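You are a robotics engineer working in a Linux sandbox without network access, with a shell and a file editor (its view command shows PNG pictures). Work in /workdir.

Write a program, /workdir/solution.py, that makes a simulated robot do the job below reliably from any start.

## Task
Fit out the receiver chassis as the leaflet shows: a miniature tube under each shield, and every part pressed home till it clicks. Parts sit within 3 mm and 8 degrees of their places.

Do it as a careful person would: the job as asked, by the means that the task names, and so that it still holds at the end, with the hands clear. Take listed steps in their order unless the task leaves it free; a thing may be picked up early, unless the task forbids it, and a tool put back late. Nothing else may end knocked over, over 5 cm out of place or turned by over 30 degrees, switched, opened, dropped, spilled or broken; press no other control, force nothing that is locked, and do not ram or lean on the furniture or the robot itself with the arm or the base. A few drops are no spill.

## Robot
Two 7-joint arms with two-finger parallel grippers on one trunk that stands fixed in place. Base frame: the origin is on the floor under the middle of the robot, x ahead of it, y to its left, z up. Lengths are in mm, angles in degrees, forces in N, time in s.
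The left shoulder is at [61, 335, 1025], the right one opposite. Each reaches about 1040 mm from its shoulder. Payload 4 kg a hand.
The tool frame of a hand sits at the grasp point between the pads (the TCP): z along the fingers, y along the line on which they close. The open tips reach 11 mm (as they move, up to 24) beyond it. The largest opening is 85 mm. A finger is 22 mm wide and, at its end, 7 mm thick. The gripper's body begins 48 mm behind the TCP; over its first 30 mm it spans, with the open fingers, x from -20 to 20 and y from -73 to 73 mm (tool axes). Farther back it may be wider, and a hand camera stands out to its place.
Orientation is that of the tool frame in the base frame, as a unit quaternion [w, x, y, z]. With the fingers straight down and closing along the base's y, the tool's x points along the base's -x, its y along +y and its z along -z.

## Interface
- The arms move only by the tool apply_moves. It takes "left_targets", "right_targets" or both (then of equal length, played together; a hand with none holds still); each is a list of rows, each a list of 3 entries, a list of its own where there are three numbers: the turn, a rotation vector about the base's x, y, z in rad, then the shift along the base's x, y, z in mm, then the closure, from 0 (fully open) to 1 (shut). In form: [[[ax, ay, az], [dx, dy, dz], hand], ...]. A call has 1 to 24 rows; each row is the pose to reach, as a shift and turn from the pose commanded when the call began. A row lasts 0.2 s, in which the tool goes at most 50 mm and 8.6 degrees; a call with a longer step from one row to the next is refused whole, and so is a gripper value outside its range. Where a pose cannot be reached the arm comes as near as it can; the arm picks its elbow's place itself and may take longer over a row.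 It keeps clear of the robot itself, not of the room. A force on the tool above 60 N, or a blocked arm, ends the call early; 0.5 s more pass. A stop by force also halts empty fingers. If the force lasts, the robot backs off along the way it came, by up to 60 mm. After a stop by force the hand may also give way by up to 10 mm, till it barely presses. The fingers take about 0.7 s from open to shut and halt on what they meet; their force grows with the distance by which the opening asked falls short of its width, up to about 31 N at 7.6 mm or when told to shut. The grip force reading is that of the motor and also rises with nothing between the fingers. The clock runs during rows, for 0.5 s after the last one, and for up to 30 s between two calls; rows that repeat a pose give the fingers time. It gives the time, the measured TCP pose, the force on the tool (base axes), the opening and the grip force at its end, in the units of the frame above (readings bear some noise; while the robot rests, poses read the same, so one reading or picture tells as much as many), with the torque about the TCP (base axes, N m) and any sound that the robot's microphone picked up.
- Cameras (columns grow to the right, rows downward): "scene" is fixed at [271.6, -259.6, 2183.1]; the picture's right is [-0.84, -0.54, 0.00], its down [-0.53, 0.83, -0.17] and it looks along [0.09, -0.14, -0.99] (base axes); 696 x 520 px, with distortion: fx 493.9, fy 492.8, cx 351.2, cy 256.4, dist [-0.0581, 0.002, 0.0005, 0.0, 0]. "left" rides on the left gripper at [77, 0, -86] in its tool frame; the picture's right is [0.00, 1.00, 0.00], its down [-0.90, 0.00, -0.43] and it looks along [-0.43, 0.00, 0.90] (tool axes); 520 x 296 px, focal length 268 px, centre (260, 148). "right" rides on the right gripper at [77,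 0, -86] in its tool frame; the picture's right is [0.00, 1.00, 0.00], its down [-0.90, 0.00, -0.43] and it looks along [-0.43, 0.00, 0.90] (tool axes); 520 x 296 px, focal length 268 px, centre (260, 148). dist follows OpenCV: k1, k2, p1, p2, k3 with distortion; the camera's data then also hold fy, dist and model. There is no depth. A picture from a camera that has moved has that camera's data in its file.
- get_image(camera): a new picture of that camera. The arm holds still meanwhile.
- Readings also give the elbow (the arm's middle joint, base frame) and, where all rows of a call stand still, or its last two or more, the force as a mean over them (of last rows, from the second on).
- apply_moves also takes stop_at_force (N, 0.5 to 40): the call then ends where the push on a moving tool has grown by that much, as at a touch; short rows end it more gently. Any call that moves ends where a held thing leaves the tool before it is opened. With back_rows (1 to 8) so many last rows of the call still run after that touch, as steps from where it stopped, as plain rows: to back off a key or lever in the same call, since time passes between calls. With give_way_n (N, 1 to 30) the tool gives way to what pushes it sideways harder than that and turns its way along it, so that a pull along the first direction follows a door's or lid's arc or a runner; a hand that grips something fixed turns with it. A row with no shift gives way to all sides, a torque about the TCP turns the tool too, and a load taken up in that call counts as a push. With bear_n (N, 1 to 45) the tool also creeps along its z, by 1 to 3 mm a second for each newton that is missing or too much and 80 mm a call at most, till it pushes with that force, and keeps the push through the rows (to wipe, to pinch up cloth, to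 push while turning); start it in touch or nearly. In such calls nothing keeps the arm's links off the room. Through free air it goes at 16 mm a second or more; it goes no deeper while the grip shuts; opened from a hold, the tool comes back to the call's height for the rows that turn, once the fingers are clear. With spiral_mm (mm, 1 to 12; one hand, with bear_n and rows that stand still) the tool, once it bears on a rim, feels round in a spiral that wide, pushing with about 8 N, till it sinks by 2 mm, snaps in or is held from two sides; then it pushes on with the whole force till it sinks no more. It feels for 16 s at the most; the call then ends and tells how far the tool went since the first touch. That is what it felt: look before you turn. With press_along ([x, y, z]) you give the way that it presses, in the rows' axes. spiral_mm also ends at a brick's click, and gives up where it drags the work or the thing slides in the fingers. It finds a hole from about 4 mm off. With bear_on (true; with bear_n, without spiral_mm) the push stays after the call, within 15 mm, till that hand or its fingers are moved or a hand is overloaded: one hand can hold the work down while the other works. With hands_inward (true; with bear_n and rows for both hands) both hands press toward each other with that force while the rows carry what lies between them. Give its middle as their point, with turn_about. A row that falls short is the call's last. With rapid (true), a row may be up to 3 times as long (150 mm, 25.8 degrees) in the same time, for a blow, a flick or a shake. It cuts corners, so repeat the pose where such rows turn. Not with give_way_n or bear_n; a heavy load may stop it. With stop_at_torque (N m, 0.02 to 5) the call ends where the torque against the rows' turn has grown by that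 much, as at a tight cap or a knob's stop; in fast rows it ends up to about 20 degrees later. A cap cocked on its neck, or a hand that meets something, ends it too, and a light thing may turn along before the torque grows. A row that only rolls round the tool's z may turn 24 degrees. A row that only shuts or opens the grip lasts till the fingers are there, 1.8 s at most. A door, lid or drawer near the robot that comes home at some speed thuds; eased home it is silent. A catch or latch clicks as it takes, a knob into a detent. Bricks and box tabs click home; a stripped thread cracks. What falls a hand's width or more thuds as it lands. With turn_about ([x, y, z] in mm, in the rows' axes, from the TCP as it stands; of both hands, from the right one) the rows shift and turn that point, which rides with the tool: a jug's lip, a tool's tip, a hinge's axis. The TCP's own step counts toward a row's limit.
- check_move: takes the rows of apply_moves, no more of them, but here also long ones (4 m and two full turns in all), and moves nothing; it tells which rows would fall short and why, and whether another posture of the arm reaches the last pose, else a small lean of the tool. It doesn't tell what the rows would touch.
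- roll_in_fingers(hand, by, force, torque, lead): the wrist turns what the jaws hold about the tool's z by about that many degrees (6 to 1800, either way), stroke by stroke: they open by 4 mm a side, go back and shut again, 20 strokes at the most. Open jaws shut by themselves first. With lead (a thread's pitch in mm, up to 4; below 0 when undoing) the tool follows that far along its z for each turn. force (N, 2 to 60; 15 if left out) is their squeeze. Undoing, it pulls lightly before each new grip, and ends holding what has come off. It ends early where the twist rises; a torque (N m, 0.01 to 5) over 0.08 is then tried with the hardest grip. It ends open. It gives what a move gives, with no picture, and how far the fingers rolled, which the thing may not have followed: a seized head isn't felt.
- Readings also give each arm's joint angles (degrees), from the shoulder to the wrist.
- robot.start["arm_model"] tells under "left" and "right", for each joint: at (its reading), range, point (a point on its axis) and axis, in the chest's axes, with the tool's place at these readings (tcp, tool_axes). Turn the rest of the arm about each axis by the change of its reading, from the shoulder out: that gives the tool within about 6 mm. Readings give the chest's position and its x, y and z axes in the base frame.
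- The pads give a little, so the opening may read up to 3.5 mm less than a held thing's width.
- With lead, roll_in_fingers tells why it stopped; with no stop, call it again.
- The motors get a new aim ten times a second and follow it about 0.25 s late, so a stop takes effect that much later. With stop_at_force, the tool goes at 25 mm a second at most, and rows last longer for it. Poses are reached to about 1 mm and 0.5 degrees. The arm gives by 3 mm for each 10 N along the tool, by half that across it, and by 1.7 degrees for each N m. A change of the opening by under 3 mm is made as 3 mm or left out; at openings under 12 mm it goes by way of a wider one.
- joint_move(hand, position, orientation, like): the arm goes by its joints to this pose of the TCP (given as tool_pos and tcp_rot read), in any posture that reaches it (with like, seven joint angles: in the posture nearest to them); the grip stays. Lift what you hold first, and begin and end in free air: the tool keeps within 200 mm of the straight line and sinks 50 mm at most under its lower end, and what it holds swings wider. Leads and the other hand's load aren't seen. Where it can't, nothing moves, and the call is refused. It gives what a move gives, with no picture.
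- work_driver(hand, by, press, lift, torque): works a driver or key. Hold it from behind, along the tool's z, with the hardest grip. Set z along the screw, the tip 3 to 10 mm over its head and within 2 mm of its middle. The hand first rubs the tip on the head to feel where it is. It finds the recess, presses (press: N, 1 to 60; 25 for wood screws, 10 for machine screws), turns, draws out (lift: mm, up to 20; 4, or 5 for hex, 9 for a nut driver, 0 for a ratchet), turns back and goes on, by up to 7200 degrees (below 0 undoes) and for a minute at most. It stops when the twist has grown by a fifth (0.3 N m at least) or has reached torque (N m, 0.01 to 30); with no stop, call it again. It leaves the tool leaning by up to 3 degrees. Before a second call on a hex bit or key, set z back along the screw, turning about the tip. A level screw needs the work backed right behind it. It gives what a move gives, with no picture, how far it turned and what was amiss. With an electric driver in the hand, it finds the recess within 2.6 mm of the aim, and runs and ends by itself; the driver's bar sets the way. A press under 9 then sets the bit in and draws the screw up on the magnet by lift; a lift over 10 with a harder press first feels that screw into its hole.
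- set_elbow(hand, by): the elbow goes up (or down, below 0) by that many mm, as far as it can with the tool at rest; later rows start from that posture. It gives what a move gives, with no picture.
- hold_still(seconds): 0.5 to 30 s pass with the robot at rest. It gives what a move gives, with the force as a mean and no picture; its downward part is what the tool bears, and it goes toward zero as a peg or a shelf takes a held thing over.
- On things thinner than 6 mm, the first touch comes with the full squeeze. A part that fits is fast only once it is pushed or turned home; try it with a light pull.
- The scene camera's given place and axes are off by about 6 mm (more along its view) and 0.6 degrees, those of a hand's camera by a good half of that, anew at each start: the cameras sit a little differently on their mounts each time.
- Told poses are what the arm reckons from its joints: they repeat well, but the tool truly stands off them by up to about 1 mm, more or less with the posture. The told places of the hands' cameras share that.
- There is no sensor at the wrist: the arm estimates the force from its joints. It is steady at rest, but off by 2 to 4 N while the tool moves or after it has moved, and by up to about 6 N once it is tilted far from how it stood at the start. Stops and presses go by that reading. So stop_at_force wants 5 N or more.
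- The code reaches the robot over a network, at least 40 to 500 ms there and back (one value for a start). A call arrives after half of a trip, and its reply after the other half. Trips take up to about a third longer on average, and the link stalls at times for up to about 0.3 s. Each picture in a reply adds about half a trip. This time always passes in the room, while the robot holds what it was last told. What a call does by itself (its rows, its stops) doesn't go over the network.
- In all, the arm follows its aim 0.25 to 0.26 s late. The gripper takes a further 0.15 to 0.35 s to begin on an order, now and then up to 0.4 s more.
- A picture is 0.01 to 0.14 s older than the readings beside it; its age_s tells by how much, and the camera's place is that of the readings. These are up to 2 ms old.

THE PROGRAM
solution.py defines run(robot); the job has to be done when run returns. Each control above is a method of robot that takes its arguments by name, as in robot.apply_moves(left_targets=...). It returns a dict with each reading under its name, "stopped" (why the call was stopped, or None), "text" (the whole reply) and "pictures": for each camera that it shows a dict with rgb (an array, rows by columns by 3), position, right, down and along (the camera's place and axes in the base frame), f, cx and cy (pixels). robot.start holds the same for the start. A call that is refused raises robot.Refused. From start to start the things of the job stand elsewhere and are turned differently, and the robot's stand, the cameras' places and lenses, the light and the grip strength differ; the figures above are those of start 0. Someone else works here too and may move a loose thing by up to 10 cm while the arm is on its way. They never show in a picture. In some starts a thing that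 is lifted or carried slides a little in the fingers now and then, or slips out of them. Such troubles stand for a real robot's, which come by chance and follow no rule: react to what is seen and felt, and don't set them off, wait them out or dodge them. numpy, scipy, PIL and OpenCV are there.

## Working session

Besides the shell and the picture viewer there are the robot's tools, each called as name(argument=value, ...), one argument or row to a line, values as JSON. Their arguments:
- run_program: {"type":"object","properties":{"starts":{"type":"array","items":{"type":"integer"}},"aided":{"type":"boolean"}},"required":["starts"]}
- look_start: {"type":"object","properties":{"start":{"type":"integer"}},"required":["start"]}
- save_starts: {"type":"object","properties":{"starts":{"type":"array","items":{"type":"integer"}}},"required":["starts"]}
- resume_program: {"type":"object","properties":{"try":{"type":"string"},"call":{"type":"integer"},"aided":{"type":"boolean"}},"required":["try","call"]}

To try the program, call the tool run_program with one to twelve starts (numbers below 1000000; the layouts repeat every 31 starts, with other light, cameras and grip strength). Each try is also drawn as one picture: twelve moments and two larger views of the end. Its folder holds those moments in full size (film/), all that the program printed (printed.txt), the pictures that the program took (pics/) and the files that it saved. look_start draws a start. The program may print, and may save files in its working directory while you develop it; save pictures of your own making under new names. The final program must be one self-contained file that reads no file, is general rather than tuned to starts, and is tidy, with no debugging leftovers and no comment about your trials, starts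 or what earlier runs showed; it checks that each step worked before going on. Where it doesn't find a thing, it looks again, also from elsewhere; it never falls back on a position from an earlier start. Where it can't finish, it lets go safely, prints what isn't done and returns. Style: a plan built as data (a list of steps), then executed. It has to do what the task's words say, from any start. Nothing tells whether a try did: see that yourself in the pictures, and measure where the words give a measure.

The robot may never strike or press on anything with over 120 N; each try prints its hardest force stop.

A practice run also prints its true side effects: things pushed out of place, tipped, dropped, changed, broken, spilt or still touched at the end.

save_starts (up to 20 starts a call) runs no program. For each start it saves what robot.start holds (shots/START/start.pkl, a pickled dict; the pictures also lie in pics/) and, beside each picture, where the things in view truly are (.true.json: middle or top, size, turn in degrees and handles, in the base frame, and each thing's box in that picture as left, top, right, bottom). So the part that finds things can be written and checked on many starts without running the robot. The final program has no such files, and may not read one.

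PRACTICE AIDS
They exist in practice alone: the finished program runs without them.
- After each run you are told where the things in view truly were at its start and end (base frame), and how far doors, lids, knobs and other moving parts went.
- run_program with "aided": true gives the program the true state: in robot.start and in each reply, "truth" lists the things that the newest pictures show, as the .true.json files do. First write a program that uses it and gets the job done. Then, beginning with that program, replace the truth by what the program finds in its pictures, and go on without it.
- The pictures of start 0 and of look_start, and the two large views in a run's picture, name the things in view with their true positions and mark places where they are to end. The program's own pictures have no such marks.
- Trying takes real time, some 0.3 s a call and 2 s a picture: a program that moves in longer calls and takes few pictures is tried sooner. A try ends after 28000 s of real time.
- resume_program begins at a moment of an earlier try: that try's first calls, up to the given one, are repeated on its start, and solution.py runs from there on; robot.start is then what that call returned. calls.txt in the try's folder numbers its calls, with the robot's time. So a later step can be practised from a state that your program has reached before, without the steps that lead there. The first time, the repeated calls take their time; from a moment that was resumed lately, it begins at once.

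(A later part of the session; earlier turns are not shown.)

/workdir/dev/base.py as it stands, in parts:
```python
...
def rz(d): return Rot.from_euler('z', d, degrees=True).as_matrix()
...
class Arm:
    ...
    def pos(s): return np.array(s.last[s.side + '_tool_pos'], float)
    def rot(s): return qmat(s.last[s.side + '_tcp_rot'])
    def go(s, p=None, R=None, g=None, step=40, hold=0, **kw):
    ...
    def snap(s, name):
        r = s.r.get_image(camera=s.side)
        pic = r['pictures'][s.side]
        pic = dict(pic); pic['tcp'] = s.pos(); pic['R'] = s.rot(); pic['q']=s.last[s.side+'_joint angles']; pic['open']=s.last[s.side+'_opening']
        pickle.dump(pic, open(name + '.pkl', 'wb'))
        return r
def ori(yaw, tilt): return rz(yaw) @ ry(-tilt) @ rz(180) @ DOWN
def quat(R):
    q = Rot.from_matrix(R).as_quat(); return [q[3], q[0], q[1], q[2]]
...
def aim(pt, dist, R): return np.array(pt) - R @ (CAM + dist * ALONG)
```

View /workdir/v/a.png

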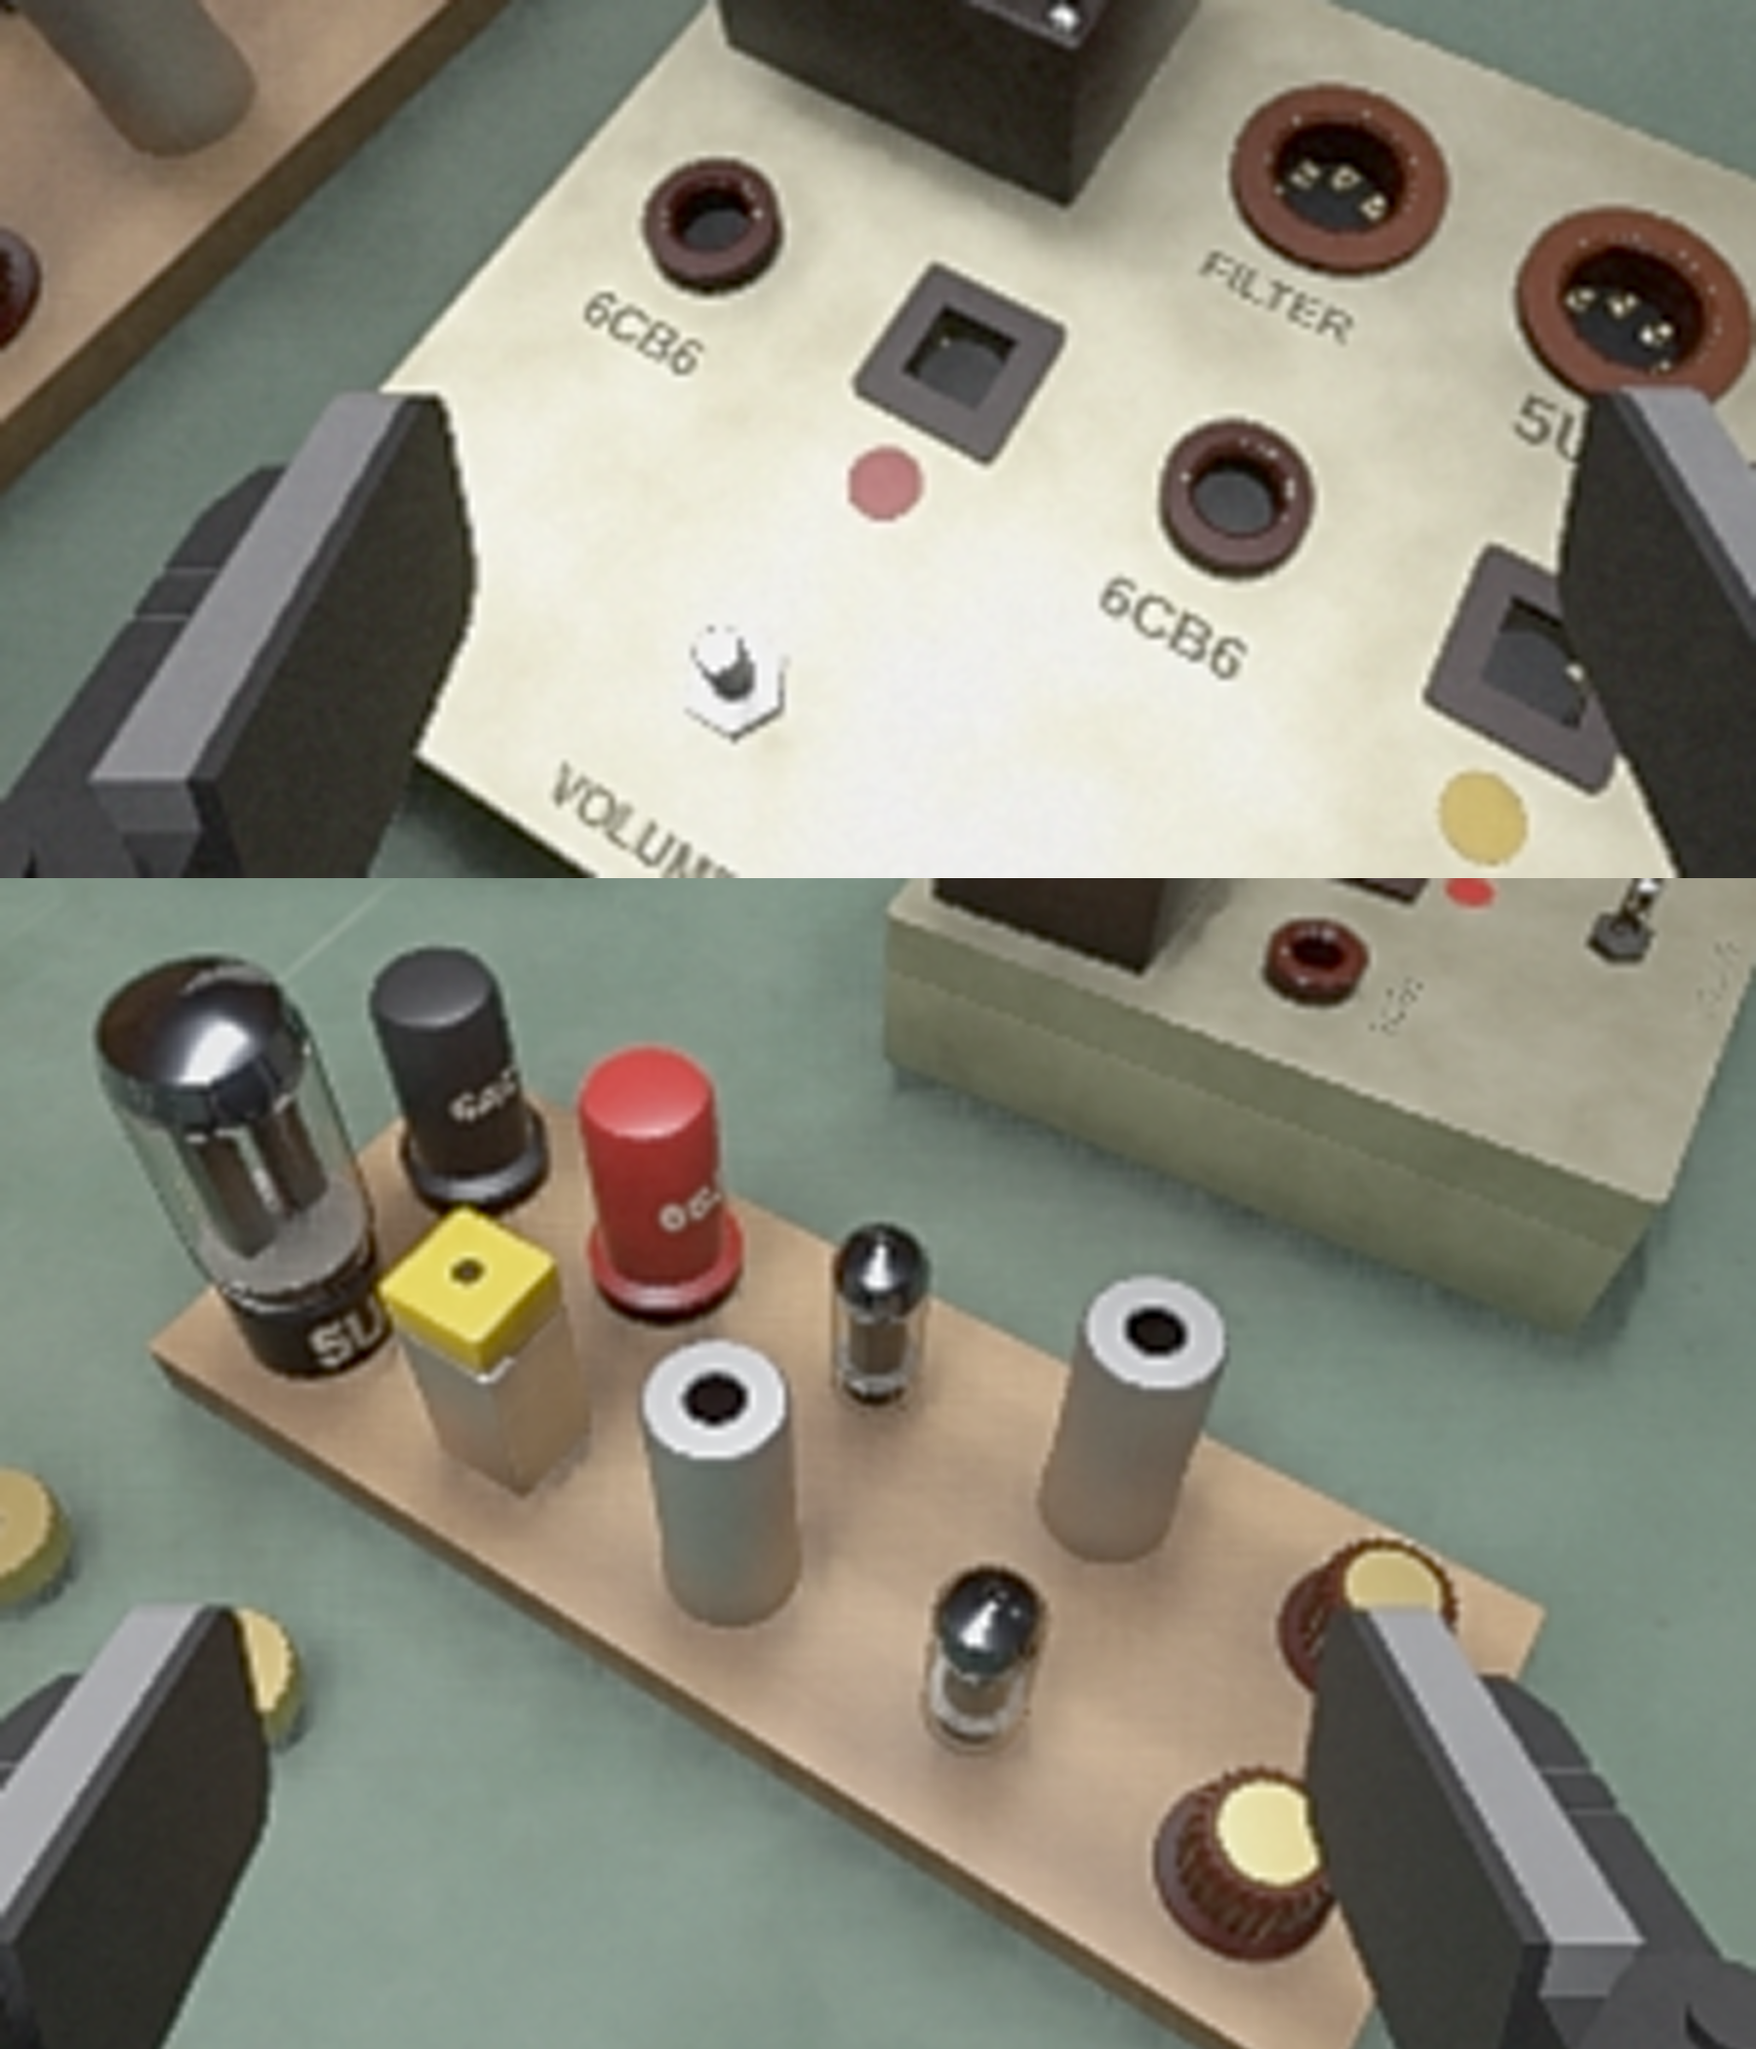

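```bash
cd /workdir; cat > dev/ba.py <<'EOF'
import pickle,numpy as np,cv2,glob,sys
from scipy.optimize import least_squares
from scipy.ndimage import map_coordinates
from scipy.spatial.transform import Rotation as Rot
np.set_printoptions(precision=2,suppress=True,linewidth=200)
CAMR=np.array([[0,1,0],[-.9026,0,-.4305],[-.4305,0,.9026]]).T
CAMP=np.array([76.8,0,-85.2])
def campose(p,c,mode):
    if mode=='cam': R=np.c_[p['right'],p['down'],p['along']]; o=p['position']
    else: R=p['R']@CAMR; o=p['tcp']+p['R']@CAMP
    return o+R@c[:3], R@Rot.from_rotvec(np.radians(c[3:6])).as_matrix()
def proj(p,cam,X,df=0,dc=(0,0)):
    Y=(X-cam[0])@cam[1]; return Y[...,:2]/Y[...,2:]*(p['f']+df)+[p['cx']-.5+dc[0],p['cy']-.5+dc[1]]
def circle(u,v,r,z0,z1,pol,n=24):
    a=np.arange(n)*2*np.pi/n; N=np.c_[np.cos(a),np.sin(a)]
    return np.c_[[u,v]+r*N,np.full(n,z0),np.full(n,z1),N,np.full(n,pol)]
def rect(u,v,a,b,z0,z1,pol,na=4,nb=4,m=2.5):
    o=[]
    for s in(-1,1):
        o+=[[u+s*a,v+t,z0,z1,s,0,pol] for t in np.linspace(-b+m,b-m,nb)]
        o+=[[u+t,v+s*b,z0,z1,0,s,pol] for t in np.linspace(-a+m,a-m,na)]
    return np.array(o)
def place(M,pose,o):
    c,s=np.cos(np.radians(pose[3])),np.sin(np.radians(pose[3])); R=np.array([[c,-s],[s,c]])
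    xy=M[:,:2]@R.T+pose[:2]; N=M[:,4:6]@R.T
    front=((o[:2]-xy)*N).sum(1)>0
    return np.c_[xy,np.where(front,M[:,2],M[:,3])+pose[2]],np.c_[N,0*N[:,0]]
def fingers(p):
    m=np.zeros(p['rgb'].shape[:2],np.uint8)
    for s in(1,-1):
        cv2.fillPoly(m,[np.array([[260+s*(260-x),y] for x,y in [(140,180),(172,180),(180,235),(150,296),(0,296),(0,262),(85,238)]])],1)
    return m
def search(p,cam,X,N,pol,rng,img=None):
    uv=proj(p,cam,X); T=np.cross([0,0,1.],N); t=proj(p,cam,X+T*.5)-uv; t/=np.linalg.norm(t,axis=1)[:,None]
    n=np.c_[t[:,1],-t[:,0]]; n*=np.sign(((proj(p,cam,X+N*.5)-uv)*n).sum(1))[:,None]
    s=np.arange(-rng-1,rng+1.01,.25)
    Q=uv[:,None,None]+s[None,:,None,None]*n[:,None,None]+np.array([-1,0,1])[None,None,:,None]*t[:,None,None]
    im=p['rgb'].astype(np.float32)
    V=np.stack([map_coordinates(im[...,k],[Q[...,1],Q[...,0]],order=1).mean(2) for k in range(3)],-1)
    G=V[:,8:]-V[:,:-8]; s=s[4:-4]
    G=np.where(pol[:,None]==0,np.linalg.norm(G,axis=2)/1.7,np.where(abs(pol[:,None])==2,G[...,2]*pol[:,None]/2,np.where(abs(pol[:,None])==3,(G[...,0]-G[...,1])*pol[:,None]/3*1.5,G.mean(2)*pol[:,None])))
    k=np.argmax(G*(1-.3*(s/rng)**2),1); g=G[np.arange(len(G)),k]
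    W=np.maximum(G-.6*g[:,None],0)*(abs(s[None]-s[k][:,None])<1.6)
    d=(W*s).sum(1)/(W.sum(1)+1e-9)
    ok=(g>15)&(uv[:,0]>4)&(uv[:,0]<515)&(uv[:,1]>4)&(uv[:,1]<291)&(abs(s[k])<rng-.1)
    ok&=fingers(p)[np.clip(uv[:,1].astype(int),0,295),np.clip(uv[:,0].astype(int),0,519)]==0
    return uv+d[:,None]*n,n,ok
def solve(P,model,g0,poses0,mode='cam',rngs=(6,4,2.5,2,2),c0=None,pri=None,out=None,extra=False):
    names=list(g0); sides=sorted({p['side'] for p in P})
    x=np.r_[[g0[k] for k in names],np.ravel(poses0),np.ravel([c0[s] for s in sides]),0,0,0]; x0=x.copy()
    ng=len(names); no=len(poses0)
    def un(x): return dict(zip(names,x[:ng])),x[ng:ng+4*no].reshape(-1,4),dict(zip(sides,x[ng+4*no:-3].reshape(-1,6)))
    def geo(x):
        g,poses,c=un(x); Ms=model(g); o=[]
        for p in P:
            cam=campose(p,c[p['side']],mode); XN=[place(M,q,cam[0]) for M,q in zip(Ms,poses)]
            o.append((cam,np.vstack([a for a,b in XN]),np.vstack([b for a,b in XN]),np.concatenate([M[:,6] for M in Ms])))
        return o
    for rng in rngs:
        obs=[search(p,cam,X,N,pol,rng) for p,(cam,X,N,pol) in zip(P,geo(x))]
        def f(x,split=False):
            r=[((proj(p,cam,X,x[-3],x[-2:])-m)*n).sum(1)[ok] for p,(cam,X,N,pol),(m,n,ok) in zip(P,geo(x),obs)]
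            return r if split else np.r_[np.concatenate(r),(x-x0)[:-3]*.05,x[-3:]*(0.01 if extra else 100)]
        x=least_squares(f,x,loss='cauchy',f_scale=.4*max(1,rng/2),max_nfev=8).x
    r=f(x,True); print(mode,'median abs',np.median(abs(np.concatenate(r))).round(3),np.array([np.median(abs(a)) if len(a) else 0 for a in r]))
    g,poses,c=un(x); print({k:round(float(v),2) for k,v in g.items()}); print(poses,c,x[-3:])
    if out:
        ims=[]
        for p,(cam,X,N,pol),(m,n,ok) in list(zip(P,geo(x),obs))[:6]:
            im=cv2.resize(p['rgb'][:,:,::-1],None,fx=2,fy=2,interpolation=cv2.INTER_CUBIC)
            for q,k in zip(proj(p,cam,X),ok): cv2.circle(im,tuple(((q+.5)*2-.5).round().astype(int).tolist()),1,(0,255,0) if k else (0,0,255),-1)
            ims.append(im)
        cv2.imwrite(out,np.vstack([np.hstack(ims[i:i+2]) for i in range(0,6,2)]))
    return g,poses,c
def load(pats):
    P=[]
    for pat in pats:
        for f in sorted(glob.glob(pat)):
            p=pickle.load(open(f,'rb')); p['side']='left' if 'L' in f.split('/')[-1] else 'right'; P.append(p)
    return P
def chassis(g):
    M=[rect(0,0,g['a'],g['b'],0,0,-1,14,28,5)]
    for i in range(5):
        M.append(circle(g['ru'],g['rv']-g['rp']*i,g['rr'],0,g['rh'],1))
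    for i in range(7):
        v=g['mv']+g['mp']*(3-i)
        if i%2==0: M.append(circle(g['mu'],v,g['mr'],0,g['mh'],1,16))
        else:
            M.append(rect(g['su'],v,g['sa'],g['sa'],0,g['sh'],1)); M.append(circle(g['du'],v,g['dr'],0,0,2,12))
            M.append(rect(g['su'],v,g['hole'],g['hole'],g['sh'],g['sh'],1,2,2))
    return [np.vstack(M)]
if __name__=='__main__':
    P=load(['runs/005_start0/cR*.pkl','runs/005_start0/rR00.pkl'])
    g0=dict(a=85,b=160,ru=52.5,rv=52,rp=47,rr=17,rh=2,mv=0,mp=44,mu=-4,su=-4,mr=10.5,mh=6,sa=12,sh=2,du=-25,dr=5.5,hole=6.5)
    c0={'right':np.array([0.4,-3.42,-1.2,-0.48,-0.53,0.35])}
    for mode in('cam','tool'):
        solve(P,chassis,g0,[[660.5,-166,786.5,0]],mode,c0=c0,out='v/a.png')
    solve(P,chassis,g0,[[660.5,-166,786.5,0]],'cam',c0=c0,extra=True)
EOF
time python3 dev/ba.py
```

```text
cam median abs 0.158 [0.18 0.14 0.15 0.3  0.11 0.16 0.13 0.12 0.11 0.18 0.18 0.43 0.12]
{'a': 85.14, 'b': 160.16, 'ru': 51.98, 'rv': 51.77, 'rp': 46.54, 'rr': 16.85, 'rh': 3.3, 'mv': 0.08, 'mp': 44.01, 'mu': -4.01, 'su': -4.0, 'mr': 10.29, 'mh': 6.54, 'sa': 11.86, 'sh': 2.57, 'du': -25.01, 'dr': 5.31, 'hole': 11.98}
[[ 660.26 -166.31  786.24   -0.05]] {'right': array([-0.45, -1.84, -0.12, -0.14, -0.41,  0.24])} [-0.  0.  0.]
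tool median abs 0.171 [0.19 0.13 0.19 0.12 0.24 0.12 0.16 0.15 0.14 0.15 0.28 0.4  0.14]
{'a': 85.02, 'b': 159.82, 'ru': 51.91, 'rv': 51.57, 'rp': 46.46, 'rr': 16.82, 'rh': 3.26, 'mv': -0.01, 'mp': 43.92, 'mu': -3.99, 'su': -3.98, 'mr': 10.26, 'mh': 6.58, 'sa': 11.82, 'sh': 2.69, 'du': -24.93, 'dr': 5.29, 'hole': 11.94}
[[ 659.49 -165.83  787.72   -0.09]] {'right': array([-0.41, -1.73, -1.4 , -0.15, -0.38,  0.31])} [ 0.86  0.   -0.  ]
cam median abs 0.158 [0.17 0.13 0.16 0.32 0.11 0.15 0.14 0.12 0.12 0.17 0.17 0.43 0.13]
{'a': 85.14, 'b': 160.13, 'ru': 51.99, 'rv': 51.79, 'rp': 46.54, 'rr': 16.84, 'rh': 3.28, 'mv': 0.1, 'mp': 44.0, 'mu': -4.0, 'su': -3.99, 'mr': 10.28, 'mh': 6.52, 'sa': 11.86, 'sh': 2.53, 'du': -25.01, 'dr': 5.3, 'hole': 11.97}
[[ 660.26 -166.33  786.28   -0.04]] {'right': array([-0.29, -1.73,  0.33, -0.18, -0.38,  0.24])} [-0.48  0.29  0.35]
real	0m8.706s
user	0m11.880s
sys	0m0.103s
```

```bash
cd /workdir; cat > dev/t1.py <<'EOF'
import sys; sys.path.insert(0,'dev')
from ba import *
exec(open('dev/base.py').read())
P=load(['runs/005_start0/cR*.pkl'])
c = [690, -150, 785]
L=[(c, 330, 0, 25), (c, 230, 0, 25), ([690, -80, 785], 220, 0, 25), ([690, -230, 785], 220, 0, 25), (c, 260, 45, 25), (c, 260, 80, 20),
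             (c, 260, -45, 25), ([660, -200, 785], 260, -70, 15), (c, 260, 0, 45), (c, 260, 0, 62), ([640, -150, 785], 260, 0, 10), ([700, -60, 785], 260, 30, 60)]
def chassis2(g):
    M=[rect(0,0,85.1,160.1,0,0,-1,14,28,5)]
    for i in range(5): M.append(circle(52,51.7-46.5*i,16.85,0,3.2,1))
    for i in range(7):
        v=44*(3-i)
        if i%2==0: M.append(circle(-4,v,10.3,0,6.5,1,16))
        else: M.append(rect(-4,v,11.86,11.86,0,2.5,1)); M.append(circle(-25,v,5.3,0,0,2,12))
    return [np.vstack(M)]
c0={'right':np.array([-0.45, -1.84, -0.12, -0.14, -0.41,  0.24])}
for p,(pt,d,y,t) in zip(P,L):
    R=ori(y,t); q=aim(pt,d,R)
    Rc=np.c_[p['right'],p['down'],p['along']]; Rt=Rc@CAMR.T; t_c=p['position']-Rt@CAMP
    print('tool-cmd',p['tcp']-q,np.degrees(Rot.from_matrix(p['R']@R.T).as_rotvec()),' cam-cmd',t_c-q,np.degrees(Rot.from_matrix(Rt@R.T).as_rotvec()), ' campos-cmd', p['position']-(q+R@CAMP))
for mode in ('cam','tool','cmd'):
    if mode=='cmd':
        for p,(pt,d,y,t) in zip(P,L): p['R']=ori(y,t); p['tcp']=aim(pt,d,p['R'])
    g,poses,c=solve(P,chassis2,{},[[660.3,-166.2,786.5,0]],mode,c0=c0)
    out=[]
    for p in P:
        cam=campose(p,c['right'],mode); M=chassis2(0)[0]; X,N=place(M,poses[0],cam[0]); m,n,ok=search(p,cam,X,N,M[:,6],2.5)
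        s=least_squares(lambda d:((proj(p,cam,place(M,poses[0]+d,cam[0])[0])-m)*n).sum(1)[ok],np.zeros(4),loss='cauchy',f_scale=.4)
        out.append(np.r_[s.x,np.median(abs(s.fun))])
    print(np.array(out).T, np.std(out,0))
EOF
python3 dev/t1.py
```

```text
tool-cmd [-0.22  0.3   0.39] [-0.14  0.04  0.09]  cam-cmd [ 0.13 -0.01 -0.47] [-0.13  0.03  0.08]  campos-cmd [ 0.19  0.3  -0.48]
tool-cmd [-0.11 -0.4   0.  ] [-0.02  0.04  0.11]  cam-cmd [ 0.59 -0.58 -0.48] [-0.12 -0.    0.09]  campos-cmd [ 0.59 -0.3  -0.47]
tool-cmd [-0.53  0.    0.1 ] [-0.14  0.04  0.09]  cam-cmd [ 0.16 -0.32 -0.47] [-0.14  0.01  0.09]  campos-cmd [ 0.18  0.   -0.47]
tool-cmd [-0.33 -0.2   0.3 ] [-0.02  0.04  0.11]  cam-cmd [ 0.04 -0.66 -0.17] [-0.1   0.02  0.12]  campos-cmd [ 0.08 -0.4  -0.17]
tool-cmd [ 0.41 -0.79 -0.5 ] [-0.26  0.01  0.11]  cam-cmd [ 0.8  -1.03 -0.76] [-0.29 -0.02  0.06]  campos-cmd [ 0.75 -0.45 -0.88]
tool-cmd [-0.71 -0.72 -0.58] [0.05 0.18 0.06]  cam-cmd [ 0.34 -0.95 -1.02] [0.04 0.13 0.07]  campos-cmd [ 0.52 -1.   -1.01]
tool-cmd [-0.19  0.59  0.1 ] [ 0.03 -0.14  0.09]  cam-cmd [ 0.35  0.82 -0.27] [-0.06 -0.16  0.02]  campos-cmd [ 0.05  0.95 -0.18]
tool-cmd [-0.18 -0.02 -0.4 ] [0.14 0.07 0.28]  cam-cmd [ 0.55 -0.18 -1.19] [-0.03  0.05  0.3 ]  campos-cmd [ 0.89 -0.03 -1.17]
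tool-cmd [-0.55  0.1   0.14] [ 0.15  0.08 -0.06]  cam-cmd [-0.49 -0.1  -0.73] [ 0.1   0.04 -0.13]  campos-cmd [-0.41 -0.3  -0.72]
tool-cmd [0.37 0.1  0.19] [ 0.22  0.15 -0.14]  cam-cmd [ 0.45 -0.35 -0.7 ] [ 0.1   0.11 -0.18]  campos-cmd [ 0.64 -0.4  -0.62]
tool-cmd [ 0.35  0.2  -0.06] [ 0.23 -0.1   0.02]  cam-cmd [ 0.99 -0.38 -0.81] [ 0.05 -0.1  -0.03]  campos-cmd [ 0.81 -0.5  -0.7 ]
tool-cmd [ 0.59 -0.06 -0.18] [ 0.1   0.32 -0.18]  cam-cmd [ 0.75 -0.65 -1.31] [ 0.12  0.29 -0.2 ]  campos-cmd [ 1.24 -0.77 -1.19]
cam median abs 0.161 [0.17 0.16 0.12 0.23 0.12 0.17 0.14 0.12 0.12 0.17 0.17 0.46]
{}
[[ 660.25 -166.24  786.28   -0.09]] {'right': array([-0.42, -1.92, -0.03, -0.15, -0.41,  0.28])} [-0.  0.  0.]
[[-0.26  0.08  0.06 -0.23 -0.07  0.19  0.13  0.06 -0.09  0.19  0.02  0.02]
 [-0.05  0.12 -0.06  0.04  0.07  0.09  0.11 -0.08  0.   -0.2  -0.26  0.66]
 [-0.21  0.03  0.11 -0.03  0.07  0.08  0.26 -0.26 -0.   -0.18 -0.11 -0.36]
 [-0.03  0.01 -0.03  0.03  0.02  0.   -0.03 -0.02  0.05  0.05 -0.03  0.07]
 [ 0.14  0.1   0.09  0.12  0.09  0.09  0.09  0.09  0.11  0.11  0.1   0.11]] [0.14 0.22 0.17 0.04 0.01]
tool median abs 0.185 [0.19 0.14 0.23 0.15 0.24 0.13 0.16 0.17 0.15 0.16 0.31 0.32]
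{}
[[ 659.48 -165.87  787.79   -0.1 ]] {'right': array([-0.36, -1.78, -0.97, -0.16, -0.39,  0.32])} [ 0.  0. -0.]
[[-0.05 -0.12 -0.13  0.01  0.22 -0.1   0.08 -0.09  0.04  0.17  0.23  0.02]
 [-0.29  0.06 -0.21  0.18 -0.19 -0.1  -0.22  0.14 -0.1   0.11  0.33  0.43]
 [ 0.1  -0.14  0.13 -0.07 -0.22 -0.   -0.04  0.03  0.08 -0.35 -0.02 -0.09]
 [-0.04  0.01 -0.06  0.01  0.04 -0.03  0.02 -0.06  0.07 -0.    0.01  0.06]
 [ 0.14  0.09  0.1   0.13  0.08  0.08  0.08  0.1   0.11  0.12  0.12  0.12]] [0.12 0.22 0.13 0.04 0.02]
cmd median abs 0.384 [0.16 0.37 0.45 0.27 0.7  0.89 0.31 0.31 0.47 0.5  0.41 0.34]
{}
[[ 659.3  -165.83  788.58    0.04]] {'right': array([-0.4 , -1.53, -1.76, -0.21, -0.42,  0.09])} [0. 0. 0.]
[[ 0.   -0.16  0.41  0.04 -0.37  1.12 -0.12  0.54  0.32 -0.65 -0.39 -0.13]
 [ 0.04  0.53  0.08  0.45  1.03 -0.05 -0.55  0.09 -0.59 -0.36 -0.35 -0.11]
 [-0.42 -0.17 -0.25 -0.28  0.49  0.56 -0.11  0.47  0.03 -0.33  0.2   0.6 ]
 [-0.04 -0.02 -0.03 -0.02  0.02 -0.03  0.02 -0.26  0.26  0.37  0.05  0.41]
 [ 0.14  0.11  0.1   0.14  0.12  0.1   0.09  0.09  0.12  0.15  0.1   0.17]] [0.46 0.45 0.36 0.18 0.02]
```

```bash
cd /workdir; cat > dev/t2.py <<'EOF'
import sys; sys.path.insert(0,'dev')
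from ba import *
def chassis2():
    M=[rect(0,0,85.1,160.1,0,0,-1,14,28,5)]
    for i in range(5): M.append(circle(52,51.7-46.5*i,16.85,0,3.2,1))
    for i in range(7):
        v=44*(3-i)
        if i%2==0: M.append(circle(-4,v,10.3,0,6.5,1,16))
        else: M.append(rect(-4,v,11.86,11.86,0,2.5,1)); M.append(circle(-25,v,5.3,0,0,2,12))
    return np.vstack(M)
def rack(g,side):
    M=[rect(g['c'],0,g['a'],g['b'],g['bot'],0,-3,24,10,4)]
    sh=[(0,25),(-52,-25)] if side=='left' else [(0,-25),(-52,25)]
    for u,v in sh:
        M.append(circle(u,v,g['sr'],g['sz'],g['sz'],1,16)); M.append(circle(u,v,g['sR'],g['sz'],g['sz'],-1,24))
    for v in ([25,-25] if side=='left' else [25]):
        M.append(circle(g['ku'],v,g['kr'],g['kz'],g['kz'],-1,24)); M.append(circle(g['ku'],v,g['kR'],0,g['kh'],1,24))
    for v in ([25] if side=='left' else [25,-25]):
        M.append(circle(52,v,g['cr'],g['cz'],g['cz'],0,12))
    if side=='right': M.append(circle(104,25,g['fr'],g['fz'],g['fz'],-1,24))
    return np.vstack(M)
P=load(['runs/005_start0/r[RL]0[01].pkl','runs/005_start0/r[RL]04.pkl','runs/005_start0/r[RL]0[2356].pkl','runs/005_start0/c[RL]*.pkl'])
c0={'right':np.array([-0.36, -1.78, -0.97, -0.16, -0.39,  0.32]),'left':np.zeros(6)}
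g0=dict(c=0,a=125,b=43,bot=-15,sr=5.5,sR=12.6,sz=56,ku=-104,kr=9,kz=20,kR=14,kh=2,cr=3,cz=52,fr=14,fz=70)
PL=[p for p in P if p['side']=='left']
g,poses,c=solve(P,lambda g:[chassis2(),rack(g0,'left'),rack(g0,'right')],{},[[659.5,-165.9,787.8,-.1],[696.5,110.2,755,-3],[677,-413.3,755,-2.6]],'tool',c0=c0,rngs=(10,8,6,4))
for mode in('tool','cam'):
  solve(P,lambda g:[chassis2(),rack(g,'left'),rack(g,'right')],g0,poses,mode,c0=c,out='v/a.png')
EOF
python3 dev/t2.py
```

```text
tool median abs 0.374 [0.58 0.48 0.35 0.31 0.56 0.84 0.93 0.65 1.04 0.82 0.7  0.6  0.93 0.2  0.29 0.37 0.59 0.38 0.17 0.29 0.22 0.27 0.24 0.3  0.13 0.21 0.27 0.4  0.45]
{}
[[ 659.55 -165.69  788.09   -0.02]
 [ 696.56  110.57  754.12   -3.03]
 [ 676.43 -413.75  755.14   -2.32]] {'left': array([ 3.65,  3.65, -8.05, -0.12, -0.24,  0.02]), 'right': array([-0.56, -1.71, -2.13, -0.13, -0.37,  0.23])} [1.17 0.   0.  ]
tool median abs 0.235 [0.22 0.16 0.21 0.23 0.26 0.22 0.19 0.33 0.34 0.13 0.13 0.19 0.66 0.13 0.22 0.36 0.43 0.26 0.17 0.26 0.19 0.23 0.24 0.27 0.12 0.18 0.24 0.38 0.26]
{'c': -0.02, 'a': 130.12, 'b': 50.25, 'bot': -0.41, 'sr': 5.0, 'sR': 11.09, 'sz': 55.94, 'ku': -104.07, 'kr': 8.08, 'kz': 19.76, 'kR': 14.66, 'kh': 3.53, 'cr': 2.62, 'cz': 52.08, 'fr': 13.93, 'fz': 69.47}
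[[ 659.53 -165.69  788.09   -0.03]
 [ 696.31  110.28  754.44   -3.2 ]
 [ 676.63 -413.69  755.24   -2.29]] {'left': array([ 3.42,  3.48, -6.84, -0.19, -0.2 , -0.04]), 'right': array([-0.42, -1.63, -1.2 , -0.12, -0.4 ,  0.24])} [0. 0. 0.]
cam median abs 0.202 [0.12 0.15 0.12 0.18 0.2  0.45 0.18 0.19 0.51 0.34 0.15 0.13 0.55 0.17 0.24 0.33 0.3  0.2  0.15 0.21 0.27 0.17 0.09 0.13 0.22 0.18 0.22 0.18 0.4 ]
{'c': -0.06, 'a': 129.94, 'b': 50.08, 'bot': -0.67, 'sr': 5.01, 'sR': 11.1, 'sz': 55.74, 'ku': -104.05, 'kr': 8.07, 'kz': 19.53, 'kR': 14.7, 'kh': 2.85, 'cr': 2.64, 'cz': 51.8, 'fr': 13.95, 'fz': 69.16}
[[ 660.38 -166.1   786.67   -0.03]
 [ 697.2   109.76  753.36   -3.19]
 [ 677.48 -414.06  754.08   -2.26]] {'left': array([ 4.01,  3.07, -5.65, -0.21, -0.27, -0.06]), 'right': array([-0.4 , -2.1 , -0.34, -0.17, -0.43,  0.22])} [-0.01  0.    0.  ]
```

View /workdir/v/a.png

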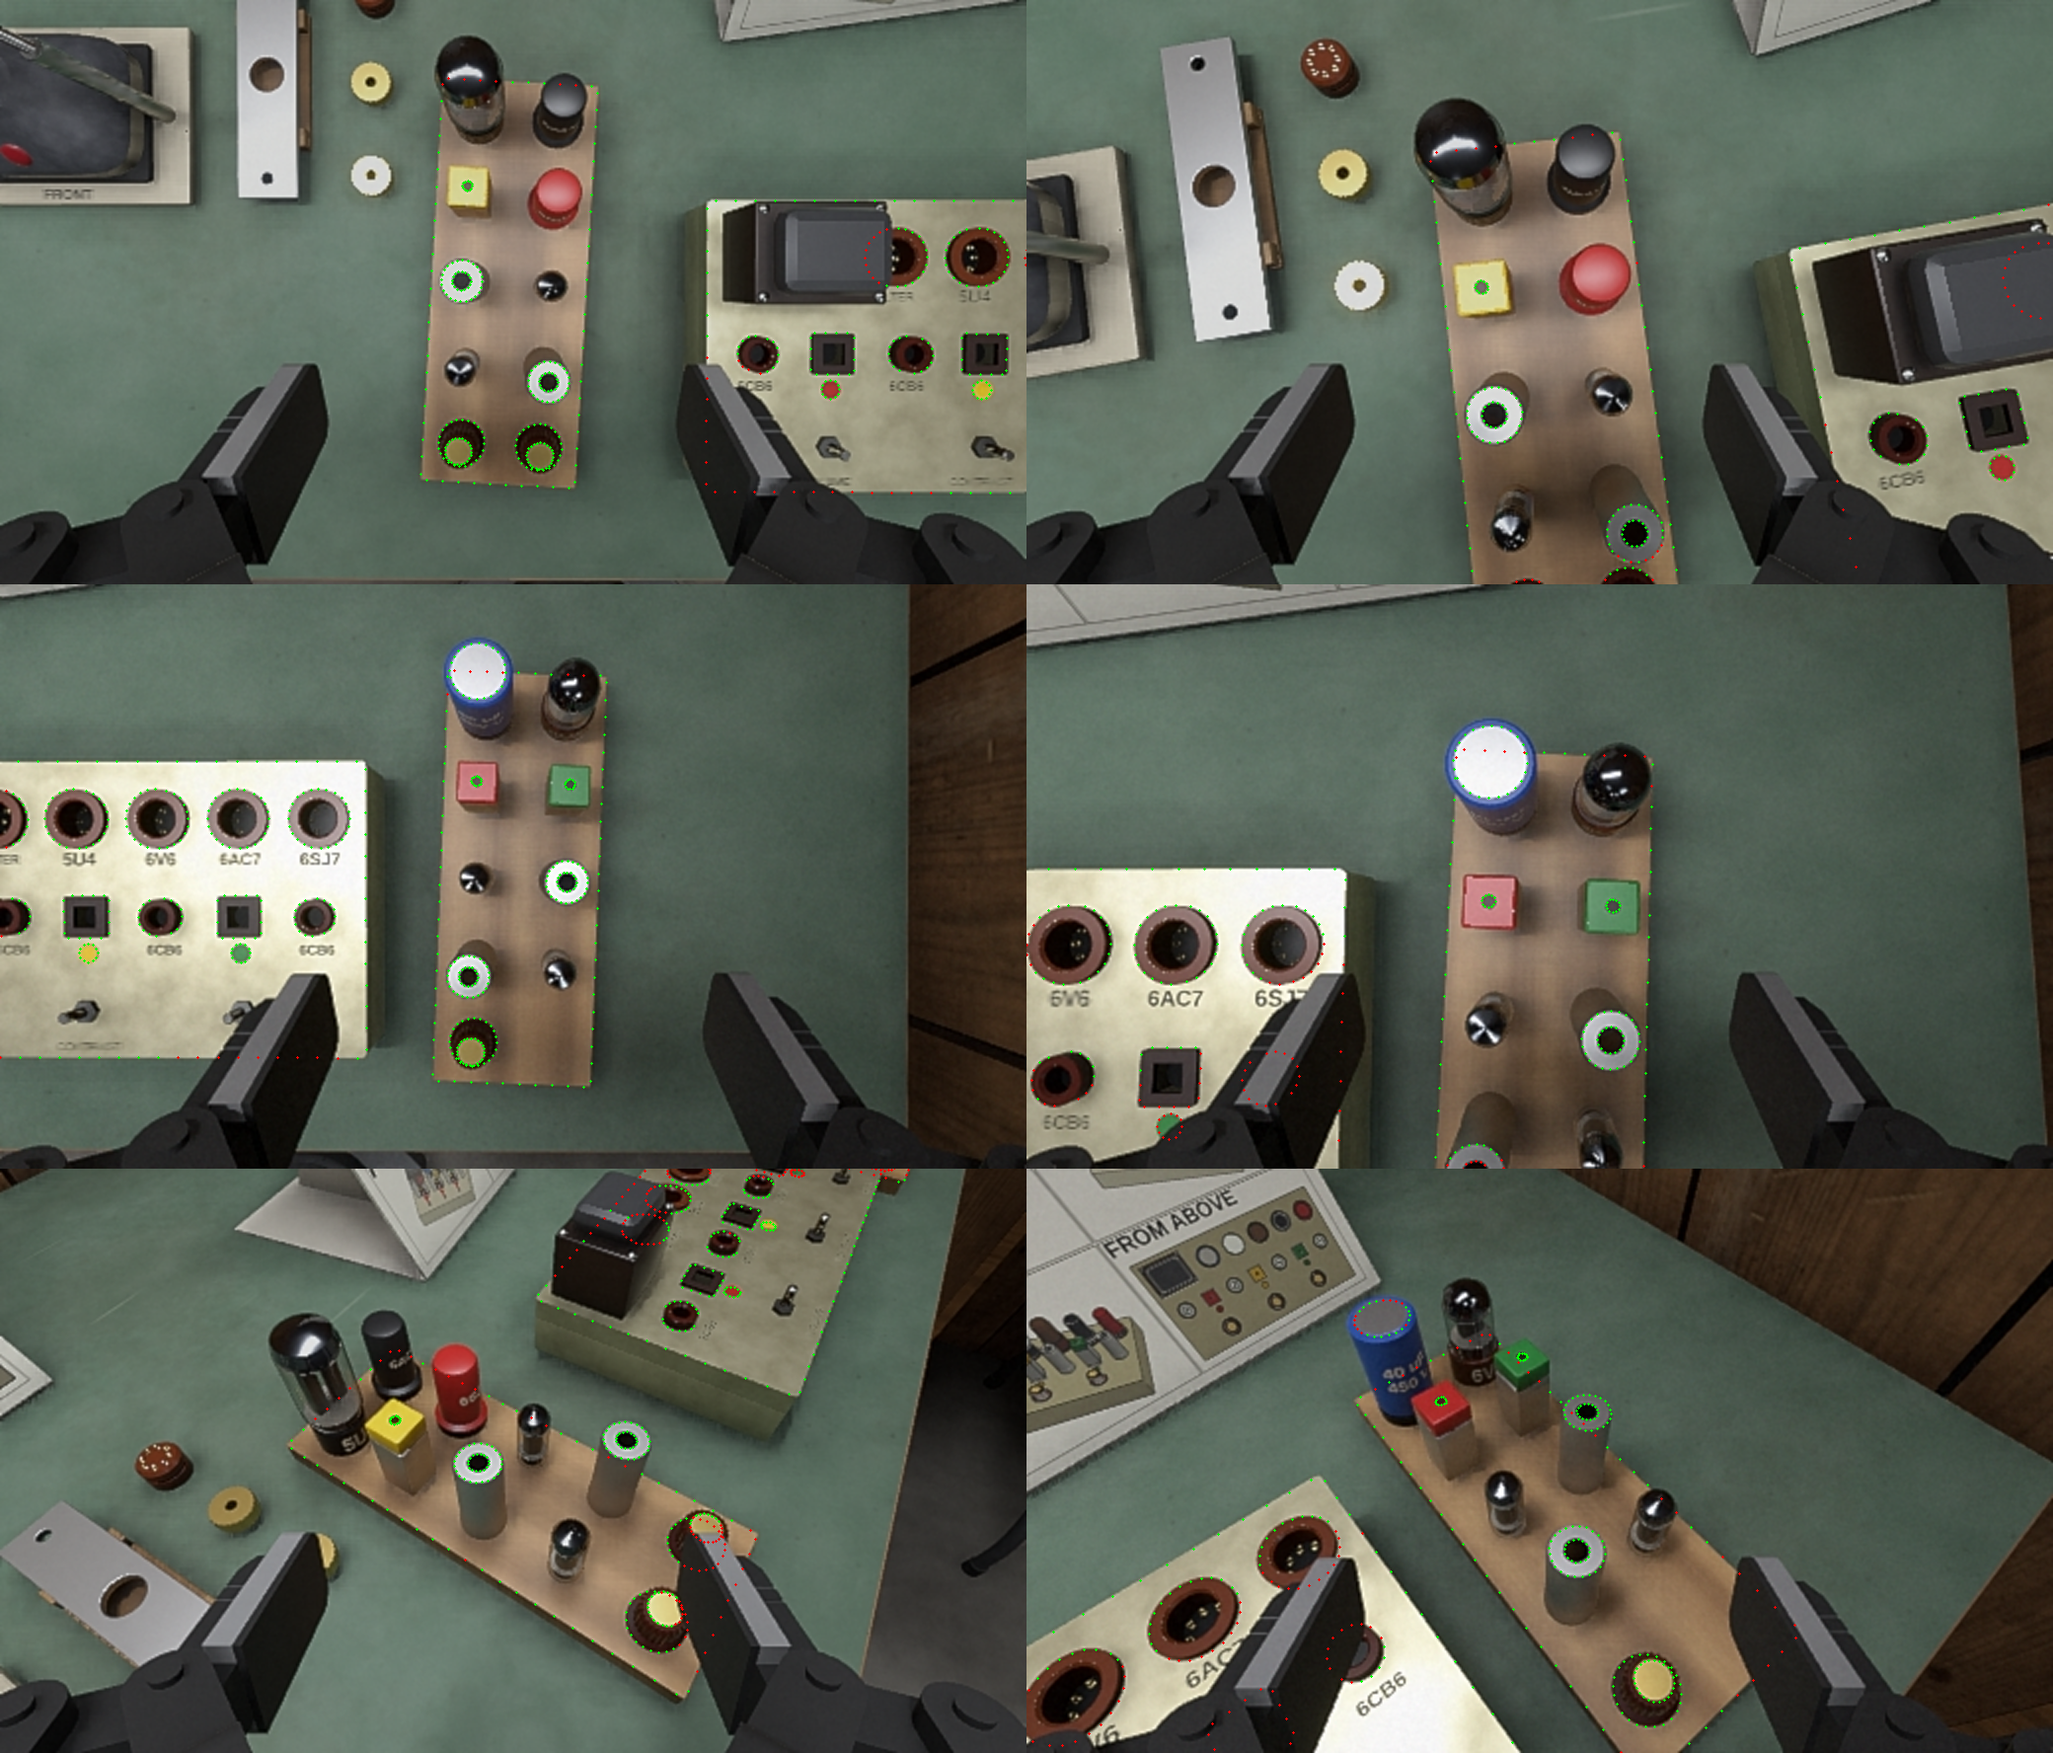

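```bash
cd /workdir; cat >> dev/base.py <<'EOF'
def world(pose, u, v, z):
    return np.array(pose[:3]) + rz(pose[3]) @ np.array([u, v, z])
def settle(A, p, R):
    A.go(p, R)
    e = p - A.pos(); w = R @ A.rot().T
    A.go(A.p + e, w @ A.R)
    return p - A.pos()
def brief(A, tag):
    r = A.last; s = A.side
    ex = {k: v for k, v in r.items() if not k.startswith(('left', 'right', 'chest')) and k not in ('text', 'pictures', 'truth', 'time') and v is not None}
    print(tag, 't', r.get('time'), 'p', r[s + '_tool_pos'], 'F', r[s + '_wrist_force'], 'T', r[s + '_ft_torque'], 'op', r[s + '_opening'], 'gf', r[s + '_grip_force'], ex)
def home(robot, A, y):
    A.go([480, y, 1050]); p = [560, y, 1020]
    A.last = robot.joint_move(hand=A.side, position=p, orientation=quat(ori(0, 25)), like=[0, 18, 0, 100, 0, 36, 0])
    A.p = np.array(p, float); A.R = ori(0, 25)
EOF
cat > dev/e3.py <<'EOF'
CH = (659.5, -165.7, 788.1, -0.03); RL = (696.3, 110.3, 754.7, -3.2); RR = (676.6, -413.7, 755.2, -2.3)
def run(robot):
    R = Arm(robot, 'right'); L = Arm(robot, 'left')
    home(robot, L, 400); home(robot, R, -330)
    def job(A, name, rack, ru, rv, cu, cv, seat, dia, gh, zg, plug, phi, tilt, clear=0):
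        R0 = ori(rack[3] + phi, tilt); p0 = world(rack, ru, rv, gh) - R0[:, 2] * zg
        R1 = ori(CH[3] + phi, tilt); p1 = world(CH, cu, cv, seat + gh) - R1[:, 2] * zg
        g = 1 - (dia + 10) / 85
        A.go([p0[0], p0[1], 930], R0, g=g); A.snap(name + '_0')
        settle(A, p0 + [0, 0, 45], R0); A.go(A.p - [0, 0, 45], step=15); brief(A, name + ' at')
        print('   err', np.round(A.pos() - p0, 1), A.last[A.side + '_joint angles'])
        A.go(g=1.0); brief(A, ' shut'); A.snap(name + '_1')
        A.go(A.p + [0, 0, 25], step=8); brief(A, ' lifted')
        A.go([A.p[0], A.p[1], 900 + gh], step=30)
        A.go([p1[0], p1[1], 900 + gh], R1); A.snap(name + '_2')
        e = settle(A, p1 + [0, 0, plug + 5], R1); brief(A, ' hover'); print('   err', np.round(e, 1), A.last[A.side + '_joint angles']); A.snap(name + '_3')
        A.go(A.p - [0, 0, 3], step=3)
        k = plug + 2
        while k > -10:
            st = 2 if k < 12 else 6
            A.go(A.p - [0, 0, st], step=2); k -= st
            brief(A, '  k=%d d=%s' % (k, np.round(A.pos() - p1, 1)))
            if A.last[A.side + '_wrist_force'][2] > 34 or 'click' in A.last['text']: break
        print([l for l in A.last['text'].split('\n') if not l.startswith(('left', 'right', 'chest'))])
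        A.go([A.p[0], A.p[1], A.pos()[2] + 0.5]); brief(A, ' relax')
        A.go(g=g); brief(A, ' open'); A.snap(name + '_4')
        A.go([A.p[0], A.p[1], 930], step=25)
    job(R, 'short', RR, 104, -25, 52, -41.3, 3, 28, 42, 12, 12, 0, 25)
    job(R, 'cap', RR, 104, 25, 52, 51.7, 3, 34, 52, 12, 12, 0, 25)
    job(R, 'mini', RR, 0, 25, -4, -132, 6.5, 18, 27, 12, 7, 0, 20)
    job(R, 'shield', RR, 0, -25, -4, -132, 0, 26, 40, 12, 55, 0, 20)
    job(R, 'can', RR, 52, 25, -4, 88, 2.5, 22, 38, 12, 8, 0, 20)
    job(R, 'knob', RR, -104, 25, -58, -88, 3, 26, 12, 19, 16, 0, 15)
EOF
cat dev/base.py dev/e3.py > solution.py
```

```text
(no output)
```

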